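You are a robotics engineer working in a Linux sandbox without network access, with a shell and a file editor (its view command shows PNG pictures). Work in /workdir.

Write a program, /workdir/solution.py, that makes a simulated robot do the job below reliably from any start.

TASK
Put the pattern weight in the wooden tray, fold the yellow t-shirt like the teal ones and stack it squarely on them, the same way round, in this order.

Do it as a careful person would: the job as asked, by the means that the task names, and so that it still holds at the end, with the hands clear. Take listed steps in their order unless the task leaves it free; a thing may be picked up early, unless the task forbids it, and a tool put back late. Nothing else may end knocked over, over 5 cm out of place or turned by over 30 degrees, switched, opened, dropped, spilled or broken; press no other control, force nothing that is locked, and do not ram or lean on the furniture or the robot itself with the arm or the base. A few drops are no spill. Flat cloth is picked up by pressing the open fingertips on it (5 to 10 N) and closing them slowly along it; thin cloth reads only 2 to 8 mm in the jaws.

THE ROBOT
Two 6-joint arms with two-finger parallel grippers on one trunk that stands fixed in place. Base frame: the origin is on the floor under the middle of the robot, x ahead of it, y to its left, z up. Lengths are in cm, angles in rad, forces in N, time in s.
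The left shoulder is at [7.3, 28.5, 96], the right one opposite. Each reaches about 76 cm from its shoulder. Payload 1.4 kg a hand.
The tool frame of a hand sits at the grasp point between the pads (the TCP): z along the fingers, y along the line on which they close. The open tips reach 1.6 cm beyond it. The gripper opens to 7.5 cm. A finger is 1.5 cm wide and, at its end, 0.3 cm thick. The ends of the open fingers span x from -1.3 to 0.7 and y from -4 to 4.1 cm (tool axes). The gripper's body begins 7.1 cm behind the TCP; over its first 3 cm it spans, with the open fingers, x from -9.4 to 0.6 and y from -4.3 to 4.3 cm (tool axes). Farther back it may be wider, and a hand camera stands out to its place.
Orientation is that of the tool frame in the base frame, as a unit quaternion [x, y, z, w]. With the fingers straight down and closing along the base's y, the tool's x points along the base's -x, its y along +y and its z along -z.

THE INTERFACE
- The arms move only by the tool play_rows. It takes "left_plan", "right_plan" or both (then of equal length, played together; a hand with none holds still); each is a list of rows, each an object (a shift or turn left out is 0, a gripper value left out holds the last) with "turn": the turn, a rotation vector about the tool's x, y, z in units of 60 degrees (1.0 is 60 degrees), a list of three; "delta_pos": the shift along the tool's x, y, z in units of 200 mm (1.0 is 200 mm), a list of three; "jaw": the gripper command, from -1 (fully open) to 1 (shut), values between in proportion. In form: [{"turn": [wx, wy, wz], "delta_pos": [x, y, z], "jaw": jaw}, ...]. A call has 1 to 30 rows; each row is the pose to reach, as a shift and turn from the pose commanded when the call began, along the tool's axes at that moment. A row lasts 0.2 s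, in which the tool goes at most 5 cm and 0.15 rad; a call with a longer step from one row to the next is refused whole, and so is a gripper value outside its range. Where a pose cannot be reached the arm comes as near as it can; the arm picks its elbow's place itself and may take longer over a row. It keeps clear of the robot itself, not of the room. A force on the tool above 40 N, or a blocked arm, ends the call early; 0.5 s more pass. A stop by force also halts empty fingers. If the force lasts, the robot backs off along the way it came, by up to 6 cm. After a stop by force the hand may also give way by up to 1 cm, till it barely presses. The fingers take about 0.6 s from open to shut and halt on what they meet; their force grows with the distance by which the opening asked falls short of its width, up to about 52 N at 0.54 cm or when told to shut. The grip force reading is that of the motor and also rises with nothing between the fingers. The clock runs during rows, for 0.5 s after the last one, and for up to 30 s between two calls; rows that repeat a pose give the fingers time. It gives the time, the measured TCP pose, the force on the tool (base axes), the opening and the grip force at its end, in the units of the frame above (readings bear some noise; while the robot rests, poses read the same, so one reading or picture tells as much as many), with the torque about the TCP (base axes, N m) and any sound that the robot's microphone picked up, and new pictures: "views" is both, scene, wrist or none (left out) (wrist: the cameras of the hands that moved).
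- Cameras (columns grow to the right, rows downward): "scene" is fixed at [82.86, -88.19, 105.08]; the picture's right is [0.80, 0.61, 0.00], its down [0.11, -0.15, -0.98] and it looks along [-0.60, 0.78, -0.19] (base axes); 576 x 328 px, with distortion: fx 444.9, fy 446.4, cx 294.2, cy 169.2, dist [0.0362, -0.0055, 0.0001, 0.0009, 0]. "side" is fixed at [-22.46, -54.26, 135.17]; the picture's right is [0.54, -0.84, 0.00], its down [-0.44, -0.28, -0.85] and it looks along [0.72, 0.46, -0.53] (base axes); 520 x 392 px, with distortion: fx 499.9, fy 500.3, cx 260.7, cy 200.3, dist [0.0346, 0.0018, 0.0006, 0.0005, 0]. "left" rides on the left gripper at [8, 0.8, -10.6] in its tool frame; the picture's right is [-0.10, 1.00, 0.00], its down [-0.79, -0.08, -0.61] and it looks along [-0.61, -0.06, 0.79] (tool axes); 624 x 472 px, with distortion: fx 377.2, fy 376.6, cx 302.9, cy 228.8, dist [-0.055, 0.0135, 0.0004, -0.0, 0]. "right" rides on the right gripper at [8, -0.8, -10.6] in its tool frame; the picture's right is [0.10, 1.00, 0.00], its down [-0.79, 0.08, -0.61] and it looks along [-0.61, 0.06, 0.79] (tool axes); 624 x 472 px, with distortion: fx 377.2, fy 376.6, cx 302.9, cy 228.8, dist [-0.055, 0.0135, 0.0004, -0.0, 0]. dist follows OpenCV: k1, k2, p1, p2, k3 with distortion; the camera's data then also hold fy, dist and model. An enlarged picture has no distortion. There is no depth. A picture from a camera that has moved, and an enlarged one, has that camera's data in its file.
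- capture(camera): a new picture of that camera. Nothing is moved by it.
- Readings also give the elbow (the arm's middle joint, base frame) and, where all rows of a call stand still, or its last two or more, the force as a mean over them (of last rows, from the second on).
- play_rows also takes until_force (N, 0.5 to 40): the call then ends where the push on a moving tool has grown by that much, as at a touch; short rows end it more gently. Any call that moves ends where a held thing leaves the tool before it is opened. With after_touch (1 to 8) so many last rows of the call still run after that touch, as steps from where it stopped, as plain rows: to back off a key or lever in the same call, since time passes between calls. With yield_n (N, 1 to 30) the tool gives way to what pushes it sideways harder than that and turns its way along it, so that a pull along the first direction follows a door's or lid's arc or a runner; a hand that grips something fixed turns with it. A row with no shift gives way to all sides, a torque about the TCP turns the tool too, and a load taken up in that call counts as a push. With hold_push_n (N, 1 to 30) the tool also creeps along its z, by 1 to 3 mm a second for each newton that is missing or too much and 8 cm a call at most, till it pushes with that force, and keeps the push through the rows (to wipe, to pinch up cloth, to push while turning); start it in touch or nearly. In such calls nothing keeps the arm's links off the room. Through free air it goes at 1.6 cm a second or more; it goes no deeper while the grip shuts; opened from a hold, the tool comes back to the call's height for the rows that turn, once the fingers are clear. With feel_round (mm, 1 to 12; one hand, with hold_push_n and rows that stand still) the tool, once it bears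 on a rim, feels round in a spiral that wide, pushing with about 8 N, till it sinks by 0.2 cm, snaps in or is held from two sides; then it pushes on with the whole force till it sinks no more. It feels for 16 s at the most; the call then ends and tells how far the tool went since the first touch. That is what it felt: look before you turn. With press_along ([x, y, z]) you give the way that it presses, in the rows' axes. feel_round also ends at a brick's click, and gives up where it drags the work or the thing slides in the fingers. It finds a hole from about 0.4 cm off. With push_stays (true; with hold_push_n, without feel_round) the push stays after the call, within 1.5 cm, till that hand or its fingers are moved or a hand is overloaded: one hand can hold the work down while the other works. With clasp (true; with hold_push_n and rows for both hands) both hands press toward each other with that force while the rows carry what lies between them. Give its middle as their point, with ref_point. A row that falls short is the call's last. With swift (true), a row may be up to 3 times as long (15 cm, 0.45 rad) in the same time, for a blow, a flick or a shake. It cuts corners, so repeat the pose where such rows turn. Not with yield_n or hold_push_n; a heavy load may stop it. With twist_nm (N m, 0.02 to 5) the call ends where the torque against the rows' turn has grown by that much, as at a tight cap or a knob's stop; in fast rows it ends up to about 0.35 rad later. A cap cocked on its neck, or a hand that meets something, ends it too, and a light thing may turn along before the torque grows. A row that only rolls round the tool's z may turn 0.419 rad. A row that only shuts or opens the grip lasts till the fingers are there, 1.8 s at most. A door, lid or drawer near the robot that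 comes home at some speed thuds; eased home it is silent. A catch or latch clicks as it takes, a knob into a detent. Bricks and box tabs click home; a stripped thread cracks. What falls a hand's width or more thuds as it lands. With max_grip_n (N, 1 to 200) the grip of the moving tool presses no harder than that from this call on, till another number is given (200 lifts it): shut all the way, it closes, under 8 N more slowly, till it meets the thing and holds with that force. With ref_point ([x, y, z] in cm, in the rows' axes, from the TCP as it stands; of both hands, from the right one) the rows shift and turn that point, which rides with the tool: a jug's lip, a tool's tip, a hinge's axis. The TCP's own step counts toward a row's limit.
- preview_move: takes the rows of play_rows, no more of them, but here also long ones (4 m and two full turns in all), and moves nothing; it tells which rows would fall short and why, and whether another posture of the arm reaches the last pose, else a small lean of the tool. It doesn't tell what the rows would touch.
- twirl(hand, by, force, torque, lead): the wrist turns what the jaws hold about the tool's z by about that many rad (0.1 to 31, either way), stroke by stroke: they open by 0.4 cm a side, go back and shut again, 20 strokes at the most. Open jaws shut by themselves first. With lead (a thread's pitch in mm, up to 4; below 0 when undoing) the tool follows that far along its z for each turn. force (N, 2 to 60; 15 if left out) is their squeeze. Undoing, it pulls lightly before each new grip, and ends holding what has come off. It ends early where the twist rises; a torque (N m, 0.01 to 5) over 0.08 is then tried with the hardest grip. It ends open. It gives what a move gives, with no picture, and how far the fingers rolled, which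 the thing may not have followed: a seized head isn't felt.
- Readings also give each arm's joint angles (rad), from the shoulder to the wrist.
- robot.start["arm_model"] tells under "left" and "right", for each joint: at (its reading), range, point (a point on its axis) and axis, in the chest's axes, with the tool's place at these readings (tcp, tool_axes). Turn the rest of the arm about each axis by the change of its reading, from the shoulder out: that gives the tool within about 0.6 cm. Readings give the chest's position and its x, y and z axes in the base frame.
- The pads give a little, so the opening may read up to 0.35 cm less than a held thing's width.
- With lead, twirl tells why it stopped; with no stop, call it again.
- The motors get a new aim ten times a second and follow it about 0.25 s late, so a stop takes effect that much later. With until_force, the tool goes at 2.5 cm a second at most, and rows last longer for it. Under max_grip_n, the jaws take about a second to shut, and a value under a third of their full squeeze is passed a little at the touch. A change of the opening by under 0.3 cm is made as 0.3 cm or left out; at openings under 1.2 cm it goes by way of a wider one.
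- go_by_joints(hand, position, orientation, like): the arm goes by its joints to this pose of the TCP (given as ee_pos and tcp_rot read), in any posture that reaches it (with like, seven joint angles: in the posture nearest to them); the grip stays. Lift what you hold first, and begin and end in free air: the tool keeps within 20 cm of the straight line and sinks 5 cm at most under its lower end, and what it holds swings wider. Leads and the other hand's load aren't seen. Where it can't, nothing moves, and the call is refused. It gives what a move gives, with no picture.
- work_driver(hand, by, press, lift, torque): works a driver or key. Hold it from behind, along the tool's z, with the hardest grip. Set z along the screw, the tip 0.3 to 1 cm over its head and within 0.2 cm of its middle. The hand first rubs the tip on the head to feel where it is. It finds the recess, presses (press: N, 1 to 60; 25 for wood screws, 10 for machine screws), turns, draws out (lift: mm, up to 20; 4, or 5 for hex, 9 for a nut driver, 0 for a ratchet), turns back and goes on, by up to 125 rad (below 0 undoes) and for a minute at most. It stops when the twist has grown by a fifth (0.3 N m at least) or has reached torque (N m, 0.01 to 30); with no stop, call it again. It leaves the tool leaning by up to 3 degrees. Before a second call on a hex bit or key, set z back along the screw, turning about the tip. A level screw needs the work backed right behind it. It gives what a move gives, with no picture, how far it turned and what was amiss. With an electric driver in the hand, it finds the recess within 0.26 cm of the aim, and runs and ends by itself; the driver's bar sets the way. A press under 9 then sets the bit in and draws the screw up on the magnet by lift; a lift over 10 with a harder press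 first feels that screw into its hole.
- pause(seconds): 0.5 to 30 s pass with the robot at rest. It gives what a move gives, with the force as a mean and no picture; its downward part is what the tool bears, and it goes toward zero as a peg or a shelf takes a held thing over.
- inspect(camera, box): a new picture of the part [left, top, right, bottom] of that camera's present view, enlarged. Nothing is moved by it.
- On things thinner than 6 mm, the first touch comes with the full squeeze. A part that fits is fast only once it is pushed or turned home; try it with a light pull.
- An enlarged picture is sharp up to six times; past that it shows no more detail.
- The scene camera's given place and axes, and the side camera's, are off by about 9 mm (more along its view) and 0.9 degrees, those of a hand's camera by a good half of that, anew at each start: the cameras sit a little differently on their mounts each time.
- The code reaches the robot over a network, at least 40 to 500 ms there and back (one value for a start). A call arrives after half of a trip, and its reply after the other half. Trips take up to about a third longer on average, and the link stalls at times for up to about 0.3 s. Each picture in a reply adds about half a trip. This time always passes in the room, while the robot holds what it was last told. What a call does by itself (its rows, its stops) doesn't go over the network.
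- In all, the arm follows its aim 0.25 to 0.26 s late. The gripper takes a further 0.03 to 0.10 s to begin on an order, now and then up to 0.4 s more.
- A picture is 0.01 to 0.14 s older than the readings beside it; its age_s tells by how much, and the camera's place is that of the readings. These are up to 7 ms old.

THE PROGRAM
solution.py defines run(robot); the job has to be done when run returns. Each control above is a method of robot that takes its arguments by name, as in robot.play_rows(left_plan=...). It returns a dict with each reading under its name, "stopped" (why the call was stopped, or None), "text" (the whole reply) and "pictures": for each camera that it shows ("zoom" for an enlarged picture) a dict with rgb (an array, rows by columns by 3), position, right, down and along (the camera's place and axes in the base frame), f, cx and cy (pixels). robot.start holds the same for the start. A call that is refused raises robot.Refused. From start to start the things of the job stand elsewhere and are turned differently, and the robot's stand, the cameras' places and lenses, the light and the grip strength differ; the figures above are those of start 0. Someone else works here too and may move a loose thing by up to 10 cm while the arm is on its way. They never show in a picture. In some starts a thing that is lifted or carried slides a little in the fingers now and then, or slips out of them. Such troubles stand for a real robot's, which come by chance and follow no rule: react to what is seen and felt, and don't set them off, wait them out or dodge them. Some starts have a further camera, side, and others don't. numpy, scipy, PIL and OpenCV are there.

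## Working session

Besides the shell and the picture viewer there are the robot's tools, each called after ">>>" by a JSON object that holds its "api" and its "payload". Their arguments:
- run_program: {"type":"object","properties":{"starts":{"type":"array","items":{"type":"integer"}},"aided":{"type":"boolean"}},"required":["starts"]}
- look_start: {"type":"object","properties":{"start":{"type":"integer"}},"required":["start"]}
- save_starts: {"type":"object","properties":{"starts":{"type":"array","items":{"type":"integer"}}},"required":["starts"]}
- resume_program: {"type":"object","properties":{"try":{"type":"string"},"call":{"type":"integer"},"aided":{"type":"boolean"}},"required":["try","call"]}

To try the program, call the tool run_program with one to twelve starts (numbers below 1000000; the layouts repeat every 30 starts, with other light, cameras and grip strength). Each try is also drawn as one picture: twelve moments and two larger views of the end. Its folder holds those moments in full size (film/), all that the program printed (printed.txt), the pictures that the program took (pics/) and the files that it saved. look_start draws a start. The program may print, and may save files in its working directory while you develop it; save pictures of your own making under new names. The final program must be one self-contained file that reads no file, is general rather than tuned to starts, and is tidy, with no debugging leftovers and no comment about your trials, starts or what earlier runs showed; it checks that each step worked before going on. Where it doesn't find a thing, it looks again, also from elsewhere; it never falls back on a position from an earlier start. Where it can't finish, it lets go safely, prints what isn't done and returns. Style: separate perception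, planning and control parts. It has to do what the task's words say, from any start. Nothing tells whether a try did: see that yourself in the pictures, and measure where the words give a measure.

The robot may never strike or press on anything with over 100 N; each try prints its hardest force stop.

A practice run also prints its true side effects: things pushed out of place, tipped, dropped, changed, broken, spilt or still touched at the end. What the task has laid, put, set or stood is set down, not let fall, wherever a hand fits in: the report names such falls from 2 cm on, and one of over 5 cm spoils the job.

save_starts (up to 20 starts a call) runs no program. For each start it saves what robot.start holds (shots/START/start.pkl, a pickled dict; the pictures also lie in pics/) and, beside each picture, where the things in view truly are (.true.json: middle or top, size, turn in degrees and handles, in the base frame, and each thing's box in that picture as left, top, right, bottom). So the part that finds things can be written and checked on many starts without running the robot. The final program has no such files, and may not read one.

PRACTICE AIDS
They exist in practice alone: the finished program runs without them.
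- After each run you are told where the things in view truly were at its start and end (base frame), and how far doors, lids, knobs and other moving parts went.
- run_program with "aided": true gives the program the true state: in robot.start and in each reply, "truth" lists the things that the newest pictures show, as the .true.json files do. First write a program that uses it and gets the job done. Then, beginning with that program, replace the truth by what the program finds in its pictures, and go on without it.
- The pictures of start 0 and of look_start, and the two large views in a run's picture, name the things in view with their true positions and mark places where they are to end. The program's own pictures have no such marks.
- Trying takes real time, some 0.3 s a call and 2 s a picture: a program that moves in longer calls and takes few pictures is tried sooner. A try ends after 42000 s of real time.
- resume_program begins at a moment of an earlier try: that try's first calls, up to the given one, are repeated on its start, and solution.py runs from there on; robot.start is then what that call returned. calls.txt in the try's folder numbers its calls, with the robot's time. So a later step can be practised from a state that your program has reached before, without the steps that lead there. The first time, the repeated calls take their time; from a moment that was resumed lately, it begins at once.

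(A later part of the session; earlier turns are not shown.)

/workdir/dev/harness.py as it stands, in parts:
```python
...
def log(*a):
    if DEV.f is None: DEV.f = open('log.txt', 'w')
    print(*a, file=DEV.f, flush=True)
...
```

View /workdir/tmp/m.png

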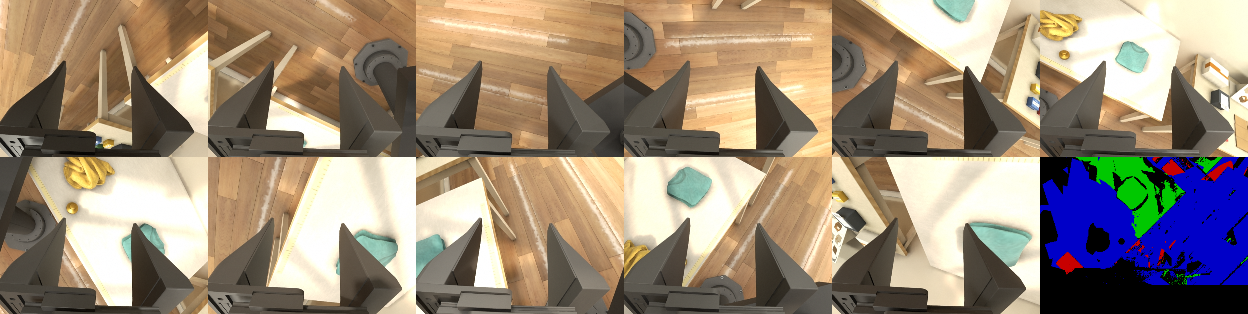

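```bash
cd /workdir/dev; sed -n '/def project/,/^$/p;/def locate/,/^$/p' src/c_calib.py; sed -n '/^def calibrate/,$p' src/c_calib.py; sed -n '/^class Patch/,/^def find_table/p' src/d_map.py
```

```text
    def project(self, points):
        local = (np.asarray(points, float) - self.place) @ self.axes
        x, y = (np.clip(local[..., i] / np.maximum(local[..., 2], 1e-3), -1.5, 1.5) for i in (0, 1))
        k1, k2, p1, p2 = self.dist[:4]
        r2 = x * x + y * y
        gain = 1 + k1 * r2 + k2 * r2 * r2
        column = x * gain + 2 * p1 * x * y + p2 * (r2 + 2 * x * x)
        row = y * gain + p1 * (r2 + 2 * y * y) + 2 * p2 * x * y
        return np.stack([self.lens[0, 2] + self.lens[0, 0] * column, self.lens[1, 2] + self.lens[1, 1] * row], -1)

    def locate(self, view):
        view.place, view.axes = self.camera(view)
        return view

def calibrate(views):
    """Fit both arm models so that the views agree with each other, the table and the fingertips.

    Gives the models, the gripper masks and the typical misfit in pixels.
    """
    own = {hand: [view for view in views if view.hand == hand] for hand in HANDS}
    grippers, tips = {}, {}
    for hand in HANDS:
        grippers[hand], pixels = find_gripper(own[hand])
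        tips[hand] = own[hand][0].rays(pixels)[:, :2]
    first, second, rays_a, rays_b, bare = match_views(views, grippers)
    focal, matches = views[0].lens[0, 0], len(first) + bare.sum()

    def models_of(values):
        return {hand: ArmModel(hand, part) for hand, part in zip(HANDS, np.split(values, 2))}

    def misfits(values):
        models = models_of(values)
        places, axes = map(np.array, zip(*(models[view.hand].camera(view) for view in views)))
        a, b = np.einsum('nij,nj->ni', axes[first], rays_a), np.einsum('nij,nj->ni', axes[second], rays_b)
        base = places[second] - places[first]
        normal_a, normal_b = np.cross(base, a), np.cross(base, b)
        across = (normal_a * b).sum(1) / np.sqrt((normal_a ** 2 + normal_b ** 2).sum(1))
        apart = meet_plane(places[first], a, 0.0) - meet_plane(places[second], b, 0.0)
        along = (apart * base[:, :2]).sum(1) / np.linalg.norm(base[:, :2], axis=1) / 90.0
        fingers = []
        for hand in HANDS:
            shift, turn = models[hand].mount(own[hand][0])
            local = (OPEN_TIPS - shift) @ turn
            fingers.append((local[:, :2] / local[:, 2:] - tips[hand]).ravel())
        return np.concatenate([focal * across, focal * along[bare], focal * np.concatenate(fingers) / 1.5, values])

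    values = np.zeros(2 * len(ArmModel.SPREAD))
    for step in range(16):
        now = misfits(values)
        slopes = np.column_stack([(misfits(values + 1e-3 * e) - now) / 1e-3 for e in np.eye(len(values))])
        scale = max(1.0, 20 * 0.7 ** step)
        weights = np.ones(len(now))
        weights[:matches] = 0.1 / (scale ** 2 + now[:matches] ** 2)
        values -= np.linalg.solve(slopes.T @ (slopes * weights[:, None]), slopes.T @ (weights * now))
    return models_of(values), grippers, float(np.median(np.abs(misfits(values)[:len(first)])))
class Patch:
    """An area of any shape on a map."""

    def __init__(self, chart, mask):
        self.chart, self.mask = chart, mask
        self.depth, self.outline = chart.depth(mask), chart.outline(mask)
        self.middle, self.area = chart.places[mask].mean(0), chart.area(mask)

    def distance(self, places):
        return -self.chart.sample(self.depth, places)

    def rim(self, spacing):
        """Evenly spaced points of the smoothed outline, and its outward normals there."""
        line = ndimage.gaussian_filter1d(self.outline, 0.25 * self.chart.scale, axis=0, mode='wrap')
        run = np.concatenate([[0], np.cumsum(np.linalg.norm(np.diff(line, axis=0), axis=1))])
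        points = np.column_stack([np.interp(np.arange(0, run[-1], spacing), run, line[:, i]) for i in (0, 1)])
        normals = (np.roll(points, -1, 0) - np.roll(points, 1, 0))[:, ::-1] * (1, -1)
        normals /= np.linalg.norm(normals, axis=1, keepdims=True) + 1e-9
        return points, normals * np.sign((normals * (points - self.middle)).sum())

    def exit(self, start, direction, reach=16.0):
        """The last place within the patch on a line from the start; the start itself if there is none."""
        places = start + np.arange(0, reach, 0.1)[:, None] * direction
        inside = np.flatnonzero(self.distance(places) < 0)
        return places[inside[-1]] if len(inside) else np.array(start)

    def inner_point(self, wanted, depth, allowed=True):
        """The allowed place nearest to the wanted one that lies at least so deep within the patch."""
        depths = np.where(allowed, self.depth, -1)
        places = self.chart.places[depths >= min(depth, depths.max())]
        return places[np.linalg.norm(places - wanted, axis=1).argmin()]


def fit_box(outline):
    """The rectangle whose sides best follow an outline; its length is the longer side."""
    middle, size, angle = cv2.minAreaRect(outline.astype(np.float32))

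    def box_of(v):
        return Box(Frame(v[:2], v[2]), v[3:])

    fits = [optimize.least_squares(lambda v: box_of(v).distance(outline), [*middle, math.radians(angle) + turn, *size],
                                   loss='cauchy', f_scale=0.3) for turn in (0.0, 0.4, -0.4)]
    box = box_of(min(fits, key=lambda fit: fit.cost).x)
    if box.size[1] > box.size[0]:
        box = Box(Frame(box.frame.origin, box.frame.angle + math.pi / 2), box.size[::-1])
    return box


def find_table(chart, anchor):
```

```bash
cd /workdir/dev; cat > t36.py <<'E'
import re,glob,sys,numpy as np,math
np.set_printoptions(precision=1,suppress=True,linewidth=200)
num=lambda l:[float(x) for x in re.findall(r'-?\d+\.?\d*',l)]
for run in sys.argv[1:]:
  for d in sorted(glob.glob(f'../runs/{run}_start*')):
    L=open(d+'/log.txt').read().split('\n')
    P=lambda l:{h:(np.array(p.split(),float),np.array(f.split(),float),float(w),np.array(e.split(),float)) for h,p,e,f,w in re.findall(r'\|([lr]) \[([^\]]*)\] e\[([^\]]*)\] F\[([^\]]*)\] w([\d.]+)',l)}
    for i,l in enumerate(L):
        if l.startswith('FLAWS'): f0=num(l)
        if l.startswith('PACKET'):
            M=L[i:i+25];f1=[num(m) for m in M if m.startswith('FLAWS')];c=[P(m) for m in M if 'carry/glide' in m];v=num(l)
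            if not f1 or len(c)<2: continue
            print(d[9:].replace('_start','/'),'ang %d %d'%(v[3],v[8]),'move',np.subtract(v[6:8],v[1:3]),'w',c[0]['l'][2],c[0]['r'][2],'e',c[-2]['l'][3],c[-2]['r'][3],'W %.1f %.1f'%(f0[1],f1[0][1]),'neck',f0[-1],f1[0][-1],*[m[5:] for m in M if m.startswith('STACK')][:1])
E
python3 t36.py 037 039
```

```text
37/36 ang -5 10 move [-12.6 -22. ] w 0.42 0.59 e [0.9 0.2 0.8] [0.1 0.3 0.3] W 18.6 20.8 neck -1.3 -0.3  1.07 [-8.2 10.8] [-9.9 11. ] 2
37/37 ang 3 3 move [-15.4 -25. ] w 0.44 0.41 e [ 0.6 -0.4  0.8] [-0.2  0.2  0.1] W 19.0 21.9 neck -1.0 -0.0  1.36 [-8.7 10.3] [-10.3  11.6] -3
37/37 ang -1 3 move [-17.7 -26.6] w 0.61 0.58 e [-0.6  0.3 -1.1] [-0.5  0.6 -0.6] W 17.2 17.5 neck 0.2 2.0  0.43 [-8.7  9.9] [-8.9  8.8] -2
37/45 ang -2 5 move [-17.5 -20.5] w 0.5 0.65 e [-0.6  0.1 -0.5] [-0.5  0.9 -0.8] W 16.4 17.0 neck 1.5 -0.3  0.66 [-8.1 10.1] [-8.8  8.5] -3
37/47 ang 32 -2 move [-21.5 -13.3] w 0.47 0.51 e [ 0.6 -0.3  0.7] [0.2 0.4 0.3] W 18.1 20.3 neck -2.2 -1.2  0.93 [-8.9 10.9] [-10.8   9.5] -3
37/47 ang 48 1 move [-19.6 -15.6] w 0.51 0.7 e [-0.5  0.  -0.3] [-0.   0.6 -0.8] W 17.3 16.4 neck -1.2 -1.0  0.65 [-8.1  9.5] [-8.   8.7] 2
37/48 ang 13 -2 move [-17.8 -13.2] w 0.4 0.22 e [-0.3  0.  -0.2] [-0.4  0.5 -0.9] W 18.0 21.6 neck 1.5 2.5  0.93 [-7.6 11.2] [-10.8  10.6] 8
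37/48 ang 3 10 move [-22.1 -11.2] w 0.58 0.54 e [-0.7 -0.2 -1.1] [-0.2  0.5 -0.8] W 17.5 18.2 neck 1.2 0.7  0.60 [-8.5  9.7] [-10.1   8.8] -3
37/50 ang 18 1 move [-16.6 -17.1] w 0.68 0.46 e [-0.6 -0.4  0.3] [-0.1  1.2 -0.5] W 18.8 19.4 neck -0.8 -1.3  0.48 [-9.2 10.5] [-9.6  9.9] 5
37/52 ang 20 7 move [-19.2 -15. ] w 0.48 0.56 e [ 0.8 -0.2  0.5] [0.7 0.2 0.4] W 18.9 20.5 neck 0.5 0.0  0.69 [-8.6 10.7] [-10.3  10.2] 1
37/52 ang 26 2 move [-18.7 -16.8] w 0.56 0.6 e [-0.3  0.1 -0.5] [ 0.5  0.5 -0.3] W 17.6 17.6 neck -1.0 -0.2  0.59 [-8.3 10.5] [-9.9  8.1] -2
37/54 ang -2 -4 move [-18.5 -20.6] w 0.47 0.55 e [-0.6  0.3 -1.1] [-0.1  0.4 -0.5] W 19.2 18.6 neck 0.2 1.8  0.65 [-8.3 10.5] [-8.4 10.2] -3
37/57 ang 1 -21 move [-20.7 -16.2] w 0.61 0.61 e [ 0.3 -0.1  0.3] [-0.  -0.1  0.3] W 19.2 20.7 neck 1.5 2.5  0.71 [-8.5  9.7] [-10.2  10.3] 3
37/57 ang 0 -27 move [-22.2 -14.8] w 0.51 0.65 e [-0.5  0.2 -0.5] [-0.1  0.3 -0.4] W 18.2 20.3 neck 2.0 1.0  0.71 [-8.5 10.1] [-10.3   9.9] 3
37/59 ang 12 3 move [-21.6 -20.1] w 0.66 0.59 e [-0.3  0.3 -0.7] [-0.2  0.5 -0.4] W 19.0 19.7 neck 1.0 0.5  0.67 [-8.7 10.2] [-10.2   9.7] -4
39/36 ang -4 12 move [-12.1 -21.7] w 0.48 0.71 e [-0.5  0.1 -0.8] [-0.6  0.6 -0.5] W 18.1 19.3 neck -0.7 0.8  0.65 [-8.4 10.2] [-9.1 10.2] 1
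39/48 ang 6 6 move [-20.2 -11.8] w 0.5 0.76 e [-0.7  0.2 -0.5] [-0.2  0.6 -0.8] W 17.1 17.5 neck -0.3 2.5  0.38 [-8.8  9. ] [-9.6  8. ] 0
39/61 ang 2 -5 move [-20.6 -21.9] w 0.6 0.35 e [ 0.5 -0.   0.3] [-0.5  0.4  0.1] W 19.7 20.9 neck -1.0 -0.3  0.95 [-8.3  9.8] [-10.   10.8] -1
39/62 ang 16 3 move [-18.6 -19.5] w 0.72 0.87 e [-0.4  0.1  0. ] [-0.1  0.5 -0.5] W 17.5 19.5 neck -0.7 0.5  0.46 [-8.8  9.3] [-9.8  9.7] -4
39/63 ang 19 3 move [-21.3 -21. ] w 0.56 0.82 e [-0.5  0.2 -1.1] [ 0.2  0.6 -0.3] W 18.3 17.1 neck 0.3 1.5  0.73 [-7.9 10. ] [-8.6  8.6] -2
```

```bash
cd /workdir/dev; wc -l src/*; cat build.sh; cat ed.py; ls /workdir/runs | tail -5
```

```text
    21 src/a_head.py
   181 src/b_kin.py
   169 src/c_calib.py
   292 src/d_map.py
   198 src/e_shirt.py
   290 src/f_plan.py
   170 src/f_push.py
   113 src/f_shirt.py
   195 src/g_ctrl.py
    78 src/g_hands.py
   240 src/h_job.py
   115 src/i_spread.py
    65 src/j_fold.py
   137 src/k_stack.py
    62 src/z_run.py
  2326 total
#!/bin/bash
cd /workdir/dev; if [ -z "$1" ]; then cat src/*.py > ../solution.py; else cat src/*.py harness.py "$@" > ../solution.py; fi; python3 -c "compile(open('/workdir/solution.py').read(),'s','exec')"
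def sub(f,a,b,n=1):
    f=f if '/' in f or f in('harness.py','y2.py') else 'src/'+f
    s=open(f).read(); assert a in s,(f,a); open(f,'w').write(s.replace(a,b,n))
def cut(f,a,b,new):
    f=f if '/' in f or f in('harness.py','y2.py') else 'src/'+f
    s=open(f).read(); i=s.index(a); j=s.index(b,i+1) if b else len(s); open(f,'w').write(s[:i]+new+s[j:])
043_start134
043_start139
043_start149
043_start156
043_start54
```

```bash
cd /workdir/dev; cat src/d_map.py
```

```text
# ======================================================================================
# Perception: the table seen from above, and the things on it
# ======================================================================================

def log_tones(rgb):
    """Per pixel: redness, yellowness and brightness, as logarithms."""
    red, green, blue = np.moveaxis(np.log(rgb.astype(np.float32) + 8), -1, 0)
    return np.stack([red - green, green - blue, green], -1)


def table_tone(views, gripper):
    """The commonest light colour in one camera's views, which is the table's."""
    pixels = np.vstack([view.rgb[::4, ::4][~gripper[::4, ::4]] for view in views])
    tones = log_tones(pixels[(pixels.max(1) < 250) & (pixels[:, 1] > 0.6 * np.median(pixels[:, 1]))])
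    counts, reds, yellows = np.histogram2d(tones[:, 0], tones[:, 1], bins=100, range=[[-0.5, 0.7]] * 2)
    i, j = np.unravel_index(ndimage.gaussian_filter(counts, 1.5).argmax(), counts.shape)
    return np.median(tones[np.abs(tones[:, :2] - (reds[i], yellows[j])).max(1) < 0.05], axis=0)


def is_yellow(tones):
    red, yellow = tones[..., 0], tones[..., 1]
    return (yellow > 0.3) & (yellow > 1.8 * red) & ((yellow > 0.42) | (red > 0.085))


def is_wood(tones):
    return (tones[..., 0] > 0.14) & (tones[..., 1] < 1.8 * tones[..., 0])


def is_teal(tones):
    return tones[..., 0] < -0.19


def is_bare(tones):
    return (np.abs(tones[..., 0]) < 0.09) & (tones[..., 1] < 0.35) & (tones[..., 2] > -1.0)


def disc(radius):
    size = 2 * int(round(radius)) + 1
    return cv2.getStructuringElement(cv2.MORPH_ELLIPSE, (size, size))


def opened(mask, radius):
    return cv2.morphologyEx(mask.astype(np.uint8), cv2.MORPH_OPEN, disc(radius)) > 0


def closed(mask, radius):
    return cv2.morphologyEx(mask.astype(np.uint8), cv2.MORPH_CLOSE, disc(radius)) > 0


def grown(mask, radius):
    return cv2.dilate(mask.astype(np.uint8), disc(radius)) > 0


def blobs(mask):
    """The connected parts of a mask with their holes filled, the largest first."""
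    labels, _ = ndimage.label(mask)
    sizes = np.bincount(labels.ravel())[1:]
    return [ndimage.binary_fill_holes(labels == k + 1) for k in np.argsort(-sizes)[:12]]


class Eyes:
    """Turns raw views into located ones, with colours relative to the table and the robot masked out."""

    def __init__(self, views):
        self.models, self.grippers, self.misfit = calibrate(views)
        self.whites = {hand: table_tone([view for view in views if view.hand == hand], self.grippers[hand])
                       for hand in HANDS}
        self.mounts = {view.hand: self.models[view.hand].mount(view) for view in views}
        self.lenses = {view.hand: view.lens for view in views}

    def prepare(self, view):
        self.models[view.hand].locate(view)
        view.tones = log_tones(view.rgb) - self.whites[view.hand]
        hidden = grown(self.grippers[view.hand], 7).astype(np.uint8)
        other = other_hand(view.hand)
        for centre, radius in zip(arm_balls(other, view.other_q + self.models[other].offset), BALL_RADII):
            ahead = (centre - view.place) @ view.axes[:, 2]
            if ahead > radius:
                cv2.circle(hidden, view.project(centre).astype(int).tolist(), int(view.lens[0, 0] * (radius + 2) / ahead), 1, -1)
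        view.free = hidden == 0
        return view


class TableMap:
    """Views laid onto a level plane and merged; rows run against local x, columns against local y."""

    def __init__(self, views, frame, size, scale, height):
        self.views, self.frame, self.scale, self.height = views, frame, scale, height
        self.shape = int(size[0] * scale), int(size[1] * scale)
        self.places = self.world(np.moveaxis(np.indices(self.shape), 0, -1))
        points = np.dstack([self.places, np.full(self.shape, TABLE_Z + height)])
        self.layers, self.weights = map(np.array, zip(*(self.lay(view, points) for view in views)))
        self.seen = self.weights.sum(0) > 0
        self.tones = np.dstack([weighted_median(self.layers[..., k], self.weights) for k in range(3)])
        self.tones[~self.seen] = (0, 0, -3)

    @staticmethod
    def lay(view, points):
        pixels = view.project(points).astype(np.float32)
        distance = np.linalg.norm(points - view.place, axis=-1)
        steep = (view.place[2] - points[..., 2]) / distance
        free = cv2.remap(view.free.astype(np.uint8), pixels, None, cv2.INTER_NEAREST)
        weight = free * np.clip(steep - 0.45, 0, 1) ** 2 * 50 / distance
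        return cv2.remap(view.tones, pixels, None, cv2.INTER_LINEAR), weight.astype(np.float32)

    def world(self, cells):
        return self.frame.world((np.array(self.shape) / 2 - cells) / self.scale)

    def cells(self, places):
        return np.array(self.shape) / 2 - self.frame.local(places) * self.scale

    def sample(self, image, places):
        cells = np.moveaxis(self.cells(places), -1, 0)
        return ndimage.map_coordinates(image.astype(np.float32), cells, order=1, mode='nearest')

    def area(self, mask):
        return mask.sum() / self.scale ** 2

    def depth(self, mask):
        """The distance from the mask's outline, positive inside it."""
        inside, outside = (cv2.distanceTransform(m.astype(np.uint8), cv2.DIST_L2, 0) for m in (mask, ~mask))
        return np.where(mask, inside - 0.5, 0.5 - outside) / self.scale

    def outline(self, mask):
        contours, _ = cv2.findContours(mask.astype(np.uint8), cv2.RETR_EXTERNAL, cv2.CHAIN_APPROX_NONE)
        return self.world(max(contours, key=len)[:, 0, ::-1])

    def covered(self, frame, size):
        """The cells within a rectangle."""
        return (np.abs(frame.local(self.places)) <= np.array(size) / 2).all(-1)


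def weighted_median(values, weights):
    order = np.argsort(values, axis=0)
    share = np.cumsum(np.take_along_axis(weights, order, 0), axis=0)
    middle = np.argmax(share >= share[-1] / 2, axis=0)[None]
    return np.take_along_axis(values, np.take_along_axis(order, middle, 0), 0)[0]


@dataclass
class Box:
    """A rectangle on the table: its middle and direction, and its length and width."""
    frame: Frame
    size: np.ndarray

    def corners(self):
        return self.frame.world(np.array([[1, 1], [1, -1], [-1, -1], [-1, 1]]) * self.size / 2)

    def distance(self, places):
        beyond = np.abs(self.frame.local(places)) - self.size / 2
        return np.linalg.norm(np.maximum(beyond, 0), axis=-1) + np.minimum(beyond.max(-1), 0)


class Patch:
    """An area of any shape on a map."""

    def __init__(self, chart, mask):
        self.chart, self.mask = chart, mask
        self.depth, self.outline = chart.depth(mask), chart.outline(mask)
        self.middle, self.area = chart.places[mask].mean(0), chart.area(mask)

    def distance(self, places):
        return -self.chart.sample(self.depth, places)

    def rim(self, spacing):
        """Evenly spaced points of the smoothed outline, and its outward normals there."""
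        line = ndimage.gaussian_filter1d(self.outline, 0.25 * self.chart.scale, axis=0, mode='wrap')
        run = np.concatenate([[0], np.cumsum(np.linalg.norm(np.diff(line, axis=0), axis=1))])
        points = np.column_stack([np.interp(np.arange(0, run[-1], spacing), run, line[:, i]) for i in (0, 1)])
        normals = (np.roll(points, -1, 0) - np.roll(points, 1, 0))[:, ::-1] * (1, -1)
        normals /= np.linalg.norm(normals, axis=1, keepdims=True) + 1e-9
        return points, normals * np.sign((normals * (points - self.middle)).sum())

    def exit(self, start, direction, reach=16.0):
        """The last place within the patch on a line from the start; the start itself if there is none."""
        places = start + np.arange(0, reach, 0.1)[:, None] * direction
        inside = np.flatnonzero(self.distance(places) < 0)
        return places[inside[-1]] if len(inside) else np.array(start)

    def inner_point(self, wanted, depth, allowed=True):
        """The allowed place nearest to the wanted one that lies at least so deep within the patch."""
        depths = np.where(allowed, self.depth, -1)
        places = self.chart.places[depths >= min(depth, depths.max())]
        return places[np.linalg.norm(places - wanted, axis=1).argmin()]


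def fit_box(outline):
    """The rectangle whose sides best follow an outline; its length is the longer side."""
    middle, size, angle = cv2.minAreaRect(outline.astype(np.float32))

    def box_of(v):
        return Box(Frame(v[:2], v[2]), v[3:])

    fits = [optimize.least_squares(lambda v: box_of(v).distance(outline), [*middle, math.radians(angle) + turn, *size],
                                   loss='cauchy', f_scale=0.3) for turn in (0.0, 0.4, -0.4)]
    box = box_of(min(fits, key=lambda fit: fit.cost).x)
    if box.size[1] > box.size[0]:
        box = Box(Frame(box.frame.origin, box.frame.angle + math.pi / 2), box.size[::-1])
    return box


def find_table(chart, anchor):
    """The table's top as a frame on its front edge that points away from the robot."""
    bare = opened(is_bare(chart.tones), 2 * chart.scale)
    top = max(blobs(bare)[:3], key=lambda blob: chart.sample(chart.depth(blob), anchor[None])[0])
    floor = grown(opened(is_wood(chart.tones) & ~top, 1.5 * chart.scale), 2 * chart.scale)
    edge = chart.outline(top)
    edge = edge[(chart.sample(floor, edge) > 0.5) & (np.linalg.norm(edge, axis=1) < 75)]
    angles = np.radians(np.arange(-70, 70, 0.5))
    votes = [np.histogram(edge @ heading(angle), bins=np.arange(6, 60, 0.5))[0] for angle in angles]
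    i, j = np.unravel_index(ndimage.gaussian_filter(np.array(votes, float), 1).argmax(), np.shape(votes))
    return Frame(heading(angles[i]) * (6.25 + 0.5 * j), angles[i])


TRAY_SIZE, TRAY_FLOOR, TRAY_RIM = np.array([19.0, 12.0]), 0.5, 2.2


def find_tray(chart, table):
    """The dark reddish rectangle of the tray's size with bare table around it, or None."""
    wood = is_wood(chart.tones) & (chart.tones[..., 2] < -0.4) & (table.local(chart.places)[..., 0] > 1)
    found = []
    for blob in blobs(opened(wood, 0.8 * chart.scale)):
        around = grown(blob, 3 * chart.scale) & ~grown(blob, chart.scale)
        if 100 < chart.area(blob) < 320 and is_bare(chart.tones)[around].mean() > 0.4:
            hull = cv2.convexHull(np.argwhere(blob)[:, ::-1].astype(np.int32))
            box = fit_box(chart.outline(cv2.fillConvexPoly(np.zeros(chart.shape, np.uint8), hull, 1)))
            red, yellow, _ = np.median(chart.tones[blob], axis=0)
            if 8 < box.size[1] < 15 and 11 < box.size[0] < 22:
                found.append((0.01 * np.abs(box.size - TRAY_SIZE).sum() + yellow - 2 * red, box))
    return min(found, key=lambda option: option[0])[1] if found else None


WEIGHT_RADIUS, WEIGHT_HEIGHT = 2.4, 3.6


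def find_weight(chart):
    """The middle of the round brass thing of the weight's size, or None."""
    red, yellow = chart.tones[..., 0], chart.tones[..., 1]
    brass = closed(is_yellow(chart.tones), 0.4 * chart.scale).astype(np.float32)
    reach = int(4 * chart.scale)
    radius = np.linalg.norm(np.indices((2 * reach + 1,) * 2) - reach, axis=0) / chart.scale

    def ring(image, inner, outer):
        band = ((radius >= inner) & (radius < outer)).astype(np.float32)
        return cv2.filter2D(image, -1, band / band.sum())

    rim = ring(brass, WEIGHT_RADIUS - 0.6, WEIGHT_RADIUS)
    score = rim + 0.5 * ring(brass, 0, WEIGHT_RADIUS - 0.6) - ring(brass, WEIGHT_RADIUS + 0.1, WEIGHT_RADIUS + 0.9)
    score[(ring(red + 0.5 * yellow, 0, 2.0) < 0.4) | (rim < 0.6)] = 0
    while score.max() > 0.95:
        place = chart.world(np.array(np.unravel_index(score.argmax(), score.shape)))
        if gloss(chart.views, place) > 0.29:
            return place
        score[np.linalg.norm(chart.places - place, axis=-1) < 2 * WEIGHT_RADIUS] = 0
    return None


def gloss(views, place):
    """How steeply the brightness changes around this place: much on turned brass, little on matt things."""
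    chart = TableMap(views, Frame(place, 0.0), (5, 5), 8, 1.0)
    inner = np.linalg.norm(chart.places - place, axis=-1) < 1.7
    slopes = [chart.scale * np.hypot(*np.gradient(layer[..., 2]))[inner].mean()
              for layer, weight in zip(chart.layers, chart.weights) if weight[inner].min() > 0]
    return np.median(slopes) if slopes else 0.0


PILE_SIZE, PILE_HEIGHT = np.array([19.2, 17.3]), 4.0


def square_up(outline, angle):
    """The rectangle round an outline whose length lies about in this direction."""
    box = fit_box(outline)
    frame = Frame(box.frame.origin, angle + wrap(box.frame.angle - angle, math.pi / 2))
    low, high = np.percentile(frame.local(outline), [2, 98], axis=0)
    return Box(Frame(frame.world((low + high) / 2), frame.angle), high - low)


def find_teal(chart, loaded=False):
    """The mask of the teal shirts, with the yellow one if it lies on them, or None."""
    found = blobs(opened(is_teal(chart.tones) | (is_yellow(chart.tones) & loaded), 0.6 * chart.scale))
    return found[0] if found and chart.area(found[0]) > 200 else None


def find_cloth(chart, weight):
    """The mask of the yellow shirt, or None; the brass weight is left out if its place is known."""
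    yellow = is_yellow(chart.tones)
    if weight is not None:
        yellow &= np.linalg.norm(chart.places - weight, axis=-1) > WEIGHT_RADIUS + 0.7
    found = blobs(opened(closed(yellow, 0.3 * chart.scale), 0.4 * chart.scale))
    return found[0] if found and chart.area(found[0]) > 120 else None
```

```bash
cd /workdir/dev; cat src/g_ctrl.py src/g_hands.py
```

```text
# ======================================================================================
# Control: moving the arms
# ======================================================================================

class Arms:
    """Plays paths of joint angles, making up for the joints' friction and the wrists' slowness."""
    FRICTION = np.radians([0.38, 1.2, 1.0, 0.9, 0.68, 0.6])
    LEAD = np.array([0.0, 0.0, 0.0, 0.8, 0.6, 0.7])
    HARMLESS = (1.2, 0.1)

    def __init__(self, robot):
        self.robot, self.reply = robot, robot.start
        self.reach = Reach({hand: ArmModel(hand) for hand in HANDS})
        self.q = {hand: read_joints(self.reply, hand) for hand in HANDS}
        self.aim, self.sent, self.pose, self.adrift = {}, {}, {}, set()
        self.way = {hand: np.zeros(6) for hand in HANDS}
        self.drive = {hand: np.zeros(6) for hand in HANDS}
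        self.touches = {hand: [0.0] for hand in HANDS}
        self.friction = {hand: self.FRICTION.copy() for hand in HANDS}
        for hand in HANDS:
            self.restart(hand)

    def take(self, reply):
        self.reply = reply
        for hand in HANDS:
            q = read_joints(reply, hand)
            self.way[hand] = np.clip(self.way[hand] + (q - self.q[hand]) / 0.01, -1, 1)
            self.q[hand] = q

    def restart(self, hand):
        """Go on from the measured pose, as the commanded one is known only roughly."""
        self.aim[hand], self.sent[hand], self.drive[hand] = self.q[hand], forward(hand, self.q[hand]), np.zeros(6)
        self.pose[hand] = self.reach.pose(hand, self.q[hand])
        self.adrift.add(hand)

    def anchor(self, hand):
        """In free air, make the robot's commanded pose the one that is assumed here."""
        place, axes = self.sent[hand]
        try:
            self.take(self.robot.go_by_joints(hand=hand, position=place.tolist(), like=as_read(hand, self.aim[hand]),
                                              orientation=Rotation.from_matrix(axes).as_quat().tolist()))
        except self.robot.Refused:
            return
        if self.reply['stopped']:
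            self.restart(hand)
        else:
            self.adrift.discard(hand)

    def unlock(self, hand):
        """Bring back an elbow that has swung through its straight position."""
        self.aim[hand] = self.q[hand] + (JOINT_LOW[2] + 0.3 - self.q[hand][2]) * np.array([0, -0.6, 1, -0.4, 0, 0])
        self.sent[hand] = forward(hand, self.aim[hand])
        self.anchor(hand)

    def tip(self, hand):
        place, axes = self.reach.models[hand].tool(self.q[hand], self.way[hand])
        return place + TIP_Z * axes[:, 2]

    def note_touch(self, hands):
        """Remember how high these hands read while they are pressed on the table."""
        for hand in hands:
            self.touches[hand].append(self.tip(hand)[2] - TABLE_Z)

    def felt_table(self, hand):
        return float(np.clip(np.median(self.touches[hand]), -0.7, 0.7))

    def opening(self, hand):
        return self.reply[hand + '_gripper_width']

    def commands(self, hand, path, gaps):
        """The joint angles to ask for so that the arm follows this path; they lead it only where there is room."""
        before, asked = self.aim[hand], []
        drive = self.drive[hand]
        for q, after, gap in zip(path, path[1:] + path[-1:], gaps):
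            drive = np.clip(drive + (q - before) / 0.005, -1, 1)
            most = np.clip(min(gap - 2.5, body_gap(arm_balls(hand, q))) / 25, 0, 0.2)
            wanted = q + drive * self.friction[hand] + self.LEAD * np.clip(after - q, -most, most)
            asked.append(np.clip(wanted, JOINT_LOW - (0, 0, 0.1, 0, 0, 0) + 0.01, JOINT_HIGH - 0.01))
            before = q
        self.aim[hand], self.drive[hand] = path[-1], drive
        return asked

    def play(self, paths, openings=None, settle=0, **options):
        """Follow a list of joint angles per hand, one for each row; openings gives the jaws' gap per row."""
        paths = {hand: list(path) + [path[-1]] * settle for hand, path in paths.items()}
        gaps = gaps_along(self.aim, paths)
        if min(gaps) < min(0.0, arm_gap(self.aim) - 0.5):
            raise Blocked('the arms would meet')
        asked = {hand: [forward(hand, q) for q in self.commands(hand, path, gaps)] for hand, path in paths.items()}
        rows, before = [], {hand: self.sent[hand] for hand in paths}
        for i in range(len(next(iter(paths.values())))):
            steps = {hand: (asked[hand][i][0] - before[hand][0], turn_between(before[hand][1], asked[hand][i][1])) for hand in paths}
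            parts = max(max(math.ceil(length(shift) / 14.5), math.ceil(length(turn) / 0.43), 1) for shift, turn in steps.values())
            for share in np.arange(1, parts + 1) / parts:
                poses = {hand: (before[hand][0] + share * shift, before[hand][1] @ rot_vec(share * turn))
                         for hand, (shift, turn) in steps.items()}
                rows.append((poses, openings[i] if openings and i < len(openings) else None))
            before = rows[-1][0]
        for first in range(0, len(rows), 30):
            last = first + 30 >= len(rows)
            self.send(rows[first:first + 30], {key: value for key, value in options.items() if last or key != 'views'})

    def send(self, rows, options):
        plans = {}
        for hand in rows[0][0]:
            place, axes = self.sent[hand]
            plan = plans[hand + '_plan'] = []
            for poses, opening in rows:
                plan.append({'delta_pos': ((poses[hand][0] - place) @ axes / 20).tolist(),
                             'turn': (turn_between(axes, poses[hand][1]) / (math.pi / 3)).tolist()})
                if opening is not None:
                    plan[-1]['jaw'] = 1 - 2 * float(opening) / JAW_OPEN
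        self.take(self.robot.play_rows(**plans, swift=True, **options))
        self.sent.update(rows[-1][0])
        stopped = self.reply['stopped']
        shortfalls = np.array(re.findall(r'short by ([\d.]+) cm and ([\d.]+) rad', self.reply['text']), float).reshape(-1, 2)
        for hand in [hand for hand in rows[0][0] if self.q[hand][2] < STRAIGHT_ELBOW]:
            self.unlock(hand)
        if stopped or (shortfalls > self.HARMLESS).any():
            for hand in rows[0][0]:
                self.restart(hand)
            raise Blocked(stopped or 'a pose is out of reach')
        if len(shortfalls):
            self.adrift.update(rows[0][0])

    def learn_friction(self):
        """After a long move that has settled: shift the friction estimates by part of what is left over."""
        for hand in HANDS:
            left_over = (self.aim[hand] - self.q[hand]) * np.trunc(self.drive[hand])
            self.friction[hand] = np.clip(self.friction[hand] + 0.25 * np.clip(left_over, -0.008, 0.008),
                                          0.4 * self.FRICTION, 1.8 * self.FRICTION)

    def travel(self, goals, opening=None, clearance=10.0, **options):
        """Go through free air to these joint angles, one arm after the other where they would meet."""
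        orders = [[goals]] + [[{hand: goals[hand]} for hand in order] for order in itertools.permutations(goals)]
        plans = []
        for order in orders:
            now, legs, gap = dict(self.aim), [], 1.5
            for leg in order:
                legs.append(joint_path(now, leg, clearance))
                gap = min(gap, *gaps_along(now, legs[-1]))
                now.update(leg)
            plans.append((gap, legs))
        for paths in max(plans, key=lambda plan: plan[0])[1]:
            self.play(paths, [opening], **options)

    def go(self, poses, opening=None, **options):
        """Travel to these poses."""
        poses = self.reach.track([poses], Reach.LOOSE, poses)[0]
        self.travel({hand: self.reach.joints(hand, pose) for hand, pose in poses.items()}, opening, **options)
        self.pose.update(poses)

    def poses(self, hands):
        return {hand: self.pose[hand] for hand in hands}

    def follow(self, rows, openings=None, stiffness=Reach.LOOSE, **options):
        """Pass through poses per hand, one for each row, as nearly in their orientation as the arms can."""
        track = self.reach.track(rows, stiffness, self.poses(rows[0]))
        self.play({hand: [self.reach.joints(hand, poses[hand]) for poses in track] for hand in rows[0]}, openings, **options)
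        self.pose.update(track[-1])

    def glide(self, stations, speed=20.0, opening=None, **options):
        """Pass smoothly through these stations."""
        self.follow(rows_through([self.poses(stations[0]), *stations], speed), [opening], **options)

    def shift(self, hands, shift, speed=20.0, **options):
        self.glide([shifted(self.poses(hands), shift)], speed, **options)

    def jaws(self, hands, opening, **options):
        self.play({hand: [self.aim[hand]] for hand in hands}, [opening], **options)

    def rest(self, hands=HANDS, opening=JAW_OPEN):
        goals = {hand: REST[hand] for hand in hands}
        goals = {hand: q for hand, q in goals.items() if length(q - self.aim[hand]) > 0.02}
        if goals:
            self.travel(goals, opening)
        for hand in self.adrift.intersection(hands):
            self.anchor(hand)

    def let_go(self, hands=HANDS):
        """Open these hands and raise those that are down at the table, by whichever way is free."""
        self.jaws(hands, JAW_OPEN, settle=1)
        for aside in (0.0, 3.0, 6.0):
            for hand in [hand for hand in hands if self.tip(hand)[2] < TABLE_Z + 10]:
                pose = self.pose[hand] = self.reach.pose(hand, self.aim[hand])
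                freed = Pose(pose.tip + aside * np.array([0.5, 0.5 * SIDE[hand], 0.7]), pose.yaw, pose.tilt - aside / 30, pose.lean)
                with contextlib.suppress(Blocked):
                    self.glide([{hand: freed}, {hand: freed.moved(12 * UP)}], 20 - 2 * aside)
        if self.adrift.intersection(hands):
            self.rest(hands)

    def view(self, hand):
        return View(hand, self.reply['pictures'][hand], self.q[hand], self.way[hand], self.q[other_hand(hand)])


class ClothHands:
    """Pinches, stretches and releases cloth."""
    PRESS, LEAST_HELD, MOST_HELD = 1.0, 0.06, 2.5

    def __init__(self, arms):
        self.arms = arms

    def holding(self):
        return [hand for hand in HANDS if self.LEAST_HELD < self.arms.opening(hand) < self.MOST_HELD]

    def pinch(self, poses, opening, toward, rise=7.0, drawn=0.0):
        """Take the cloth at these poses, and give those in which it is held.

        A hand that misses tries again a little toward a place; drawn moves the hands that way as they shut.
        """
        arms, poses = self.arms, dict(poses)
        arms.rest([hand for hand in HANDS if hand not in poses])
        arms.go(shifted(poses, rise * UP), opening, settle=1)
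        inward = {hand: np.append(unit(toward[hand] - pose.tip[:2]), 0) for hand, pose in poses.items()}
        heights = [0.75 * rise, 0.3 * rise + 0.8, 1.2, 0.7, 0.1, -self.PRESS / 2, -self.PRESS, -self.PRESS]
        shares = [0.2, 0.4, 0.6, 0.8, 1, 1, 1] if drawn else [0.5, 1, 1, 1]
        for _ in range(5):
            arms.follow([shifted(poses, height * UP) for height in heights], stiffness=Reach.LEVEL)
            arms.note_touch(poses)
            arms.follow([{hand: pose.moved(share * drawn * inward[hand] - (self.PRESS + 0.2 * (i % 2 == 0)) * UP) for hand, pose in poses.items()}
                         for i, share in enumerate(shares)], [opening * (1 - share) for share in shares[:shares.index(1) + 1]], Reach.LEVEL)
            empty = set(poses) - set(self.holding())
            if not empty:
                return {hand: pose.moved(drawn * inward[hand]) for hand, pose in poses.items()}
            self.release(list(poses), opening, rise)
            poses.update({hand: poses[hand].moved(opening / 5 * inward[hand]) for hand in empty})
        raise Blocked('a hand has not caught the cloth')

    def carry(self, stations, speed, **options):
        self.arms.glide(stations, speed, **options)
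        if set(stations[0]) - set(self.holding()):
            raise Blocked('the cloth has left a hand')

    def release(self, hands, opening, rise=10.0):
        self.arms.jaws(hands, opening)
        self.arms.shift(hands, rise * UP, 30)

    def stretch(self, span, frame, along, height):
        """Draw the hands apart until the cloth between them is taut, and keep that width."""
        for _ in range(8):
            measured = length(self.arms.tip('left') - self.arms.tip('right'))
            if span.width - measured > 1.2:
                break
            span.width += 3.5
            self.carry([span.at(frame, along, height)], 20)
        span.width = measured + 0.3

    def gather(self, place, base, middle, spot):
        """Lift the cloth with one hand, at a place that lies so high, and lower it onto a spot."""
        hand = nearest_hand(place)
        poses = shifted(single_pinch(self.arms.reach, place, outward(hand, place) + math.pi / 2), base * UP)
        poses = self.pinch(poses, 4.0, dict.fromkeys(poses, middle), 10.0)
        self.carry([shifted(poses, 12 * UP)], 20)
        self.lower(*poses, spot, 30.0)
        self.release(list(poses), 4.0)

    def lower(self, hand, spot, height):
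        self.arms.go({hand: Pose(at_height(spot, height), outward(hand, spot), 0.3)})
        self.arms.glide([{hand: Pose(at_height(spot, 5), outward(hand, spot))}])

    def put_down(self, spot):
        """After a mishap: lower what is still held, onto this spot if it hangs, and let go."""
        arms = self.arms
        hanging = [hand for hand in self.holding() if arms.tip(hand)[2] > TABLE_Z + 8]
        if hanging:
            hand = min(hanging, key=lambda hand: reach_distance(hand, spot))
            with contextlib.suppress(Blocked):
                arms.let_go([other_hand(hand)])
                arms.rest([other_hand(hand)])
                self.lower(hand, spot, min(arms.tip(hand)[2] - TABLE_Z, 30.0))
        arms.let_go()
```

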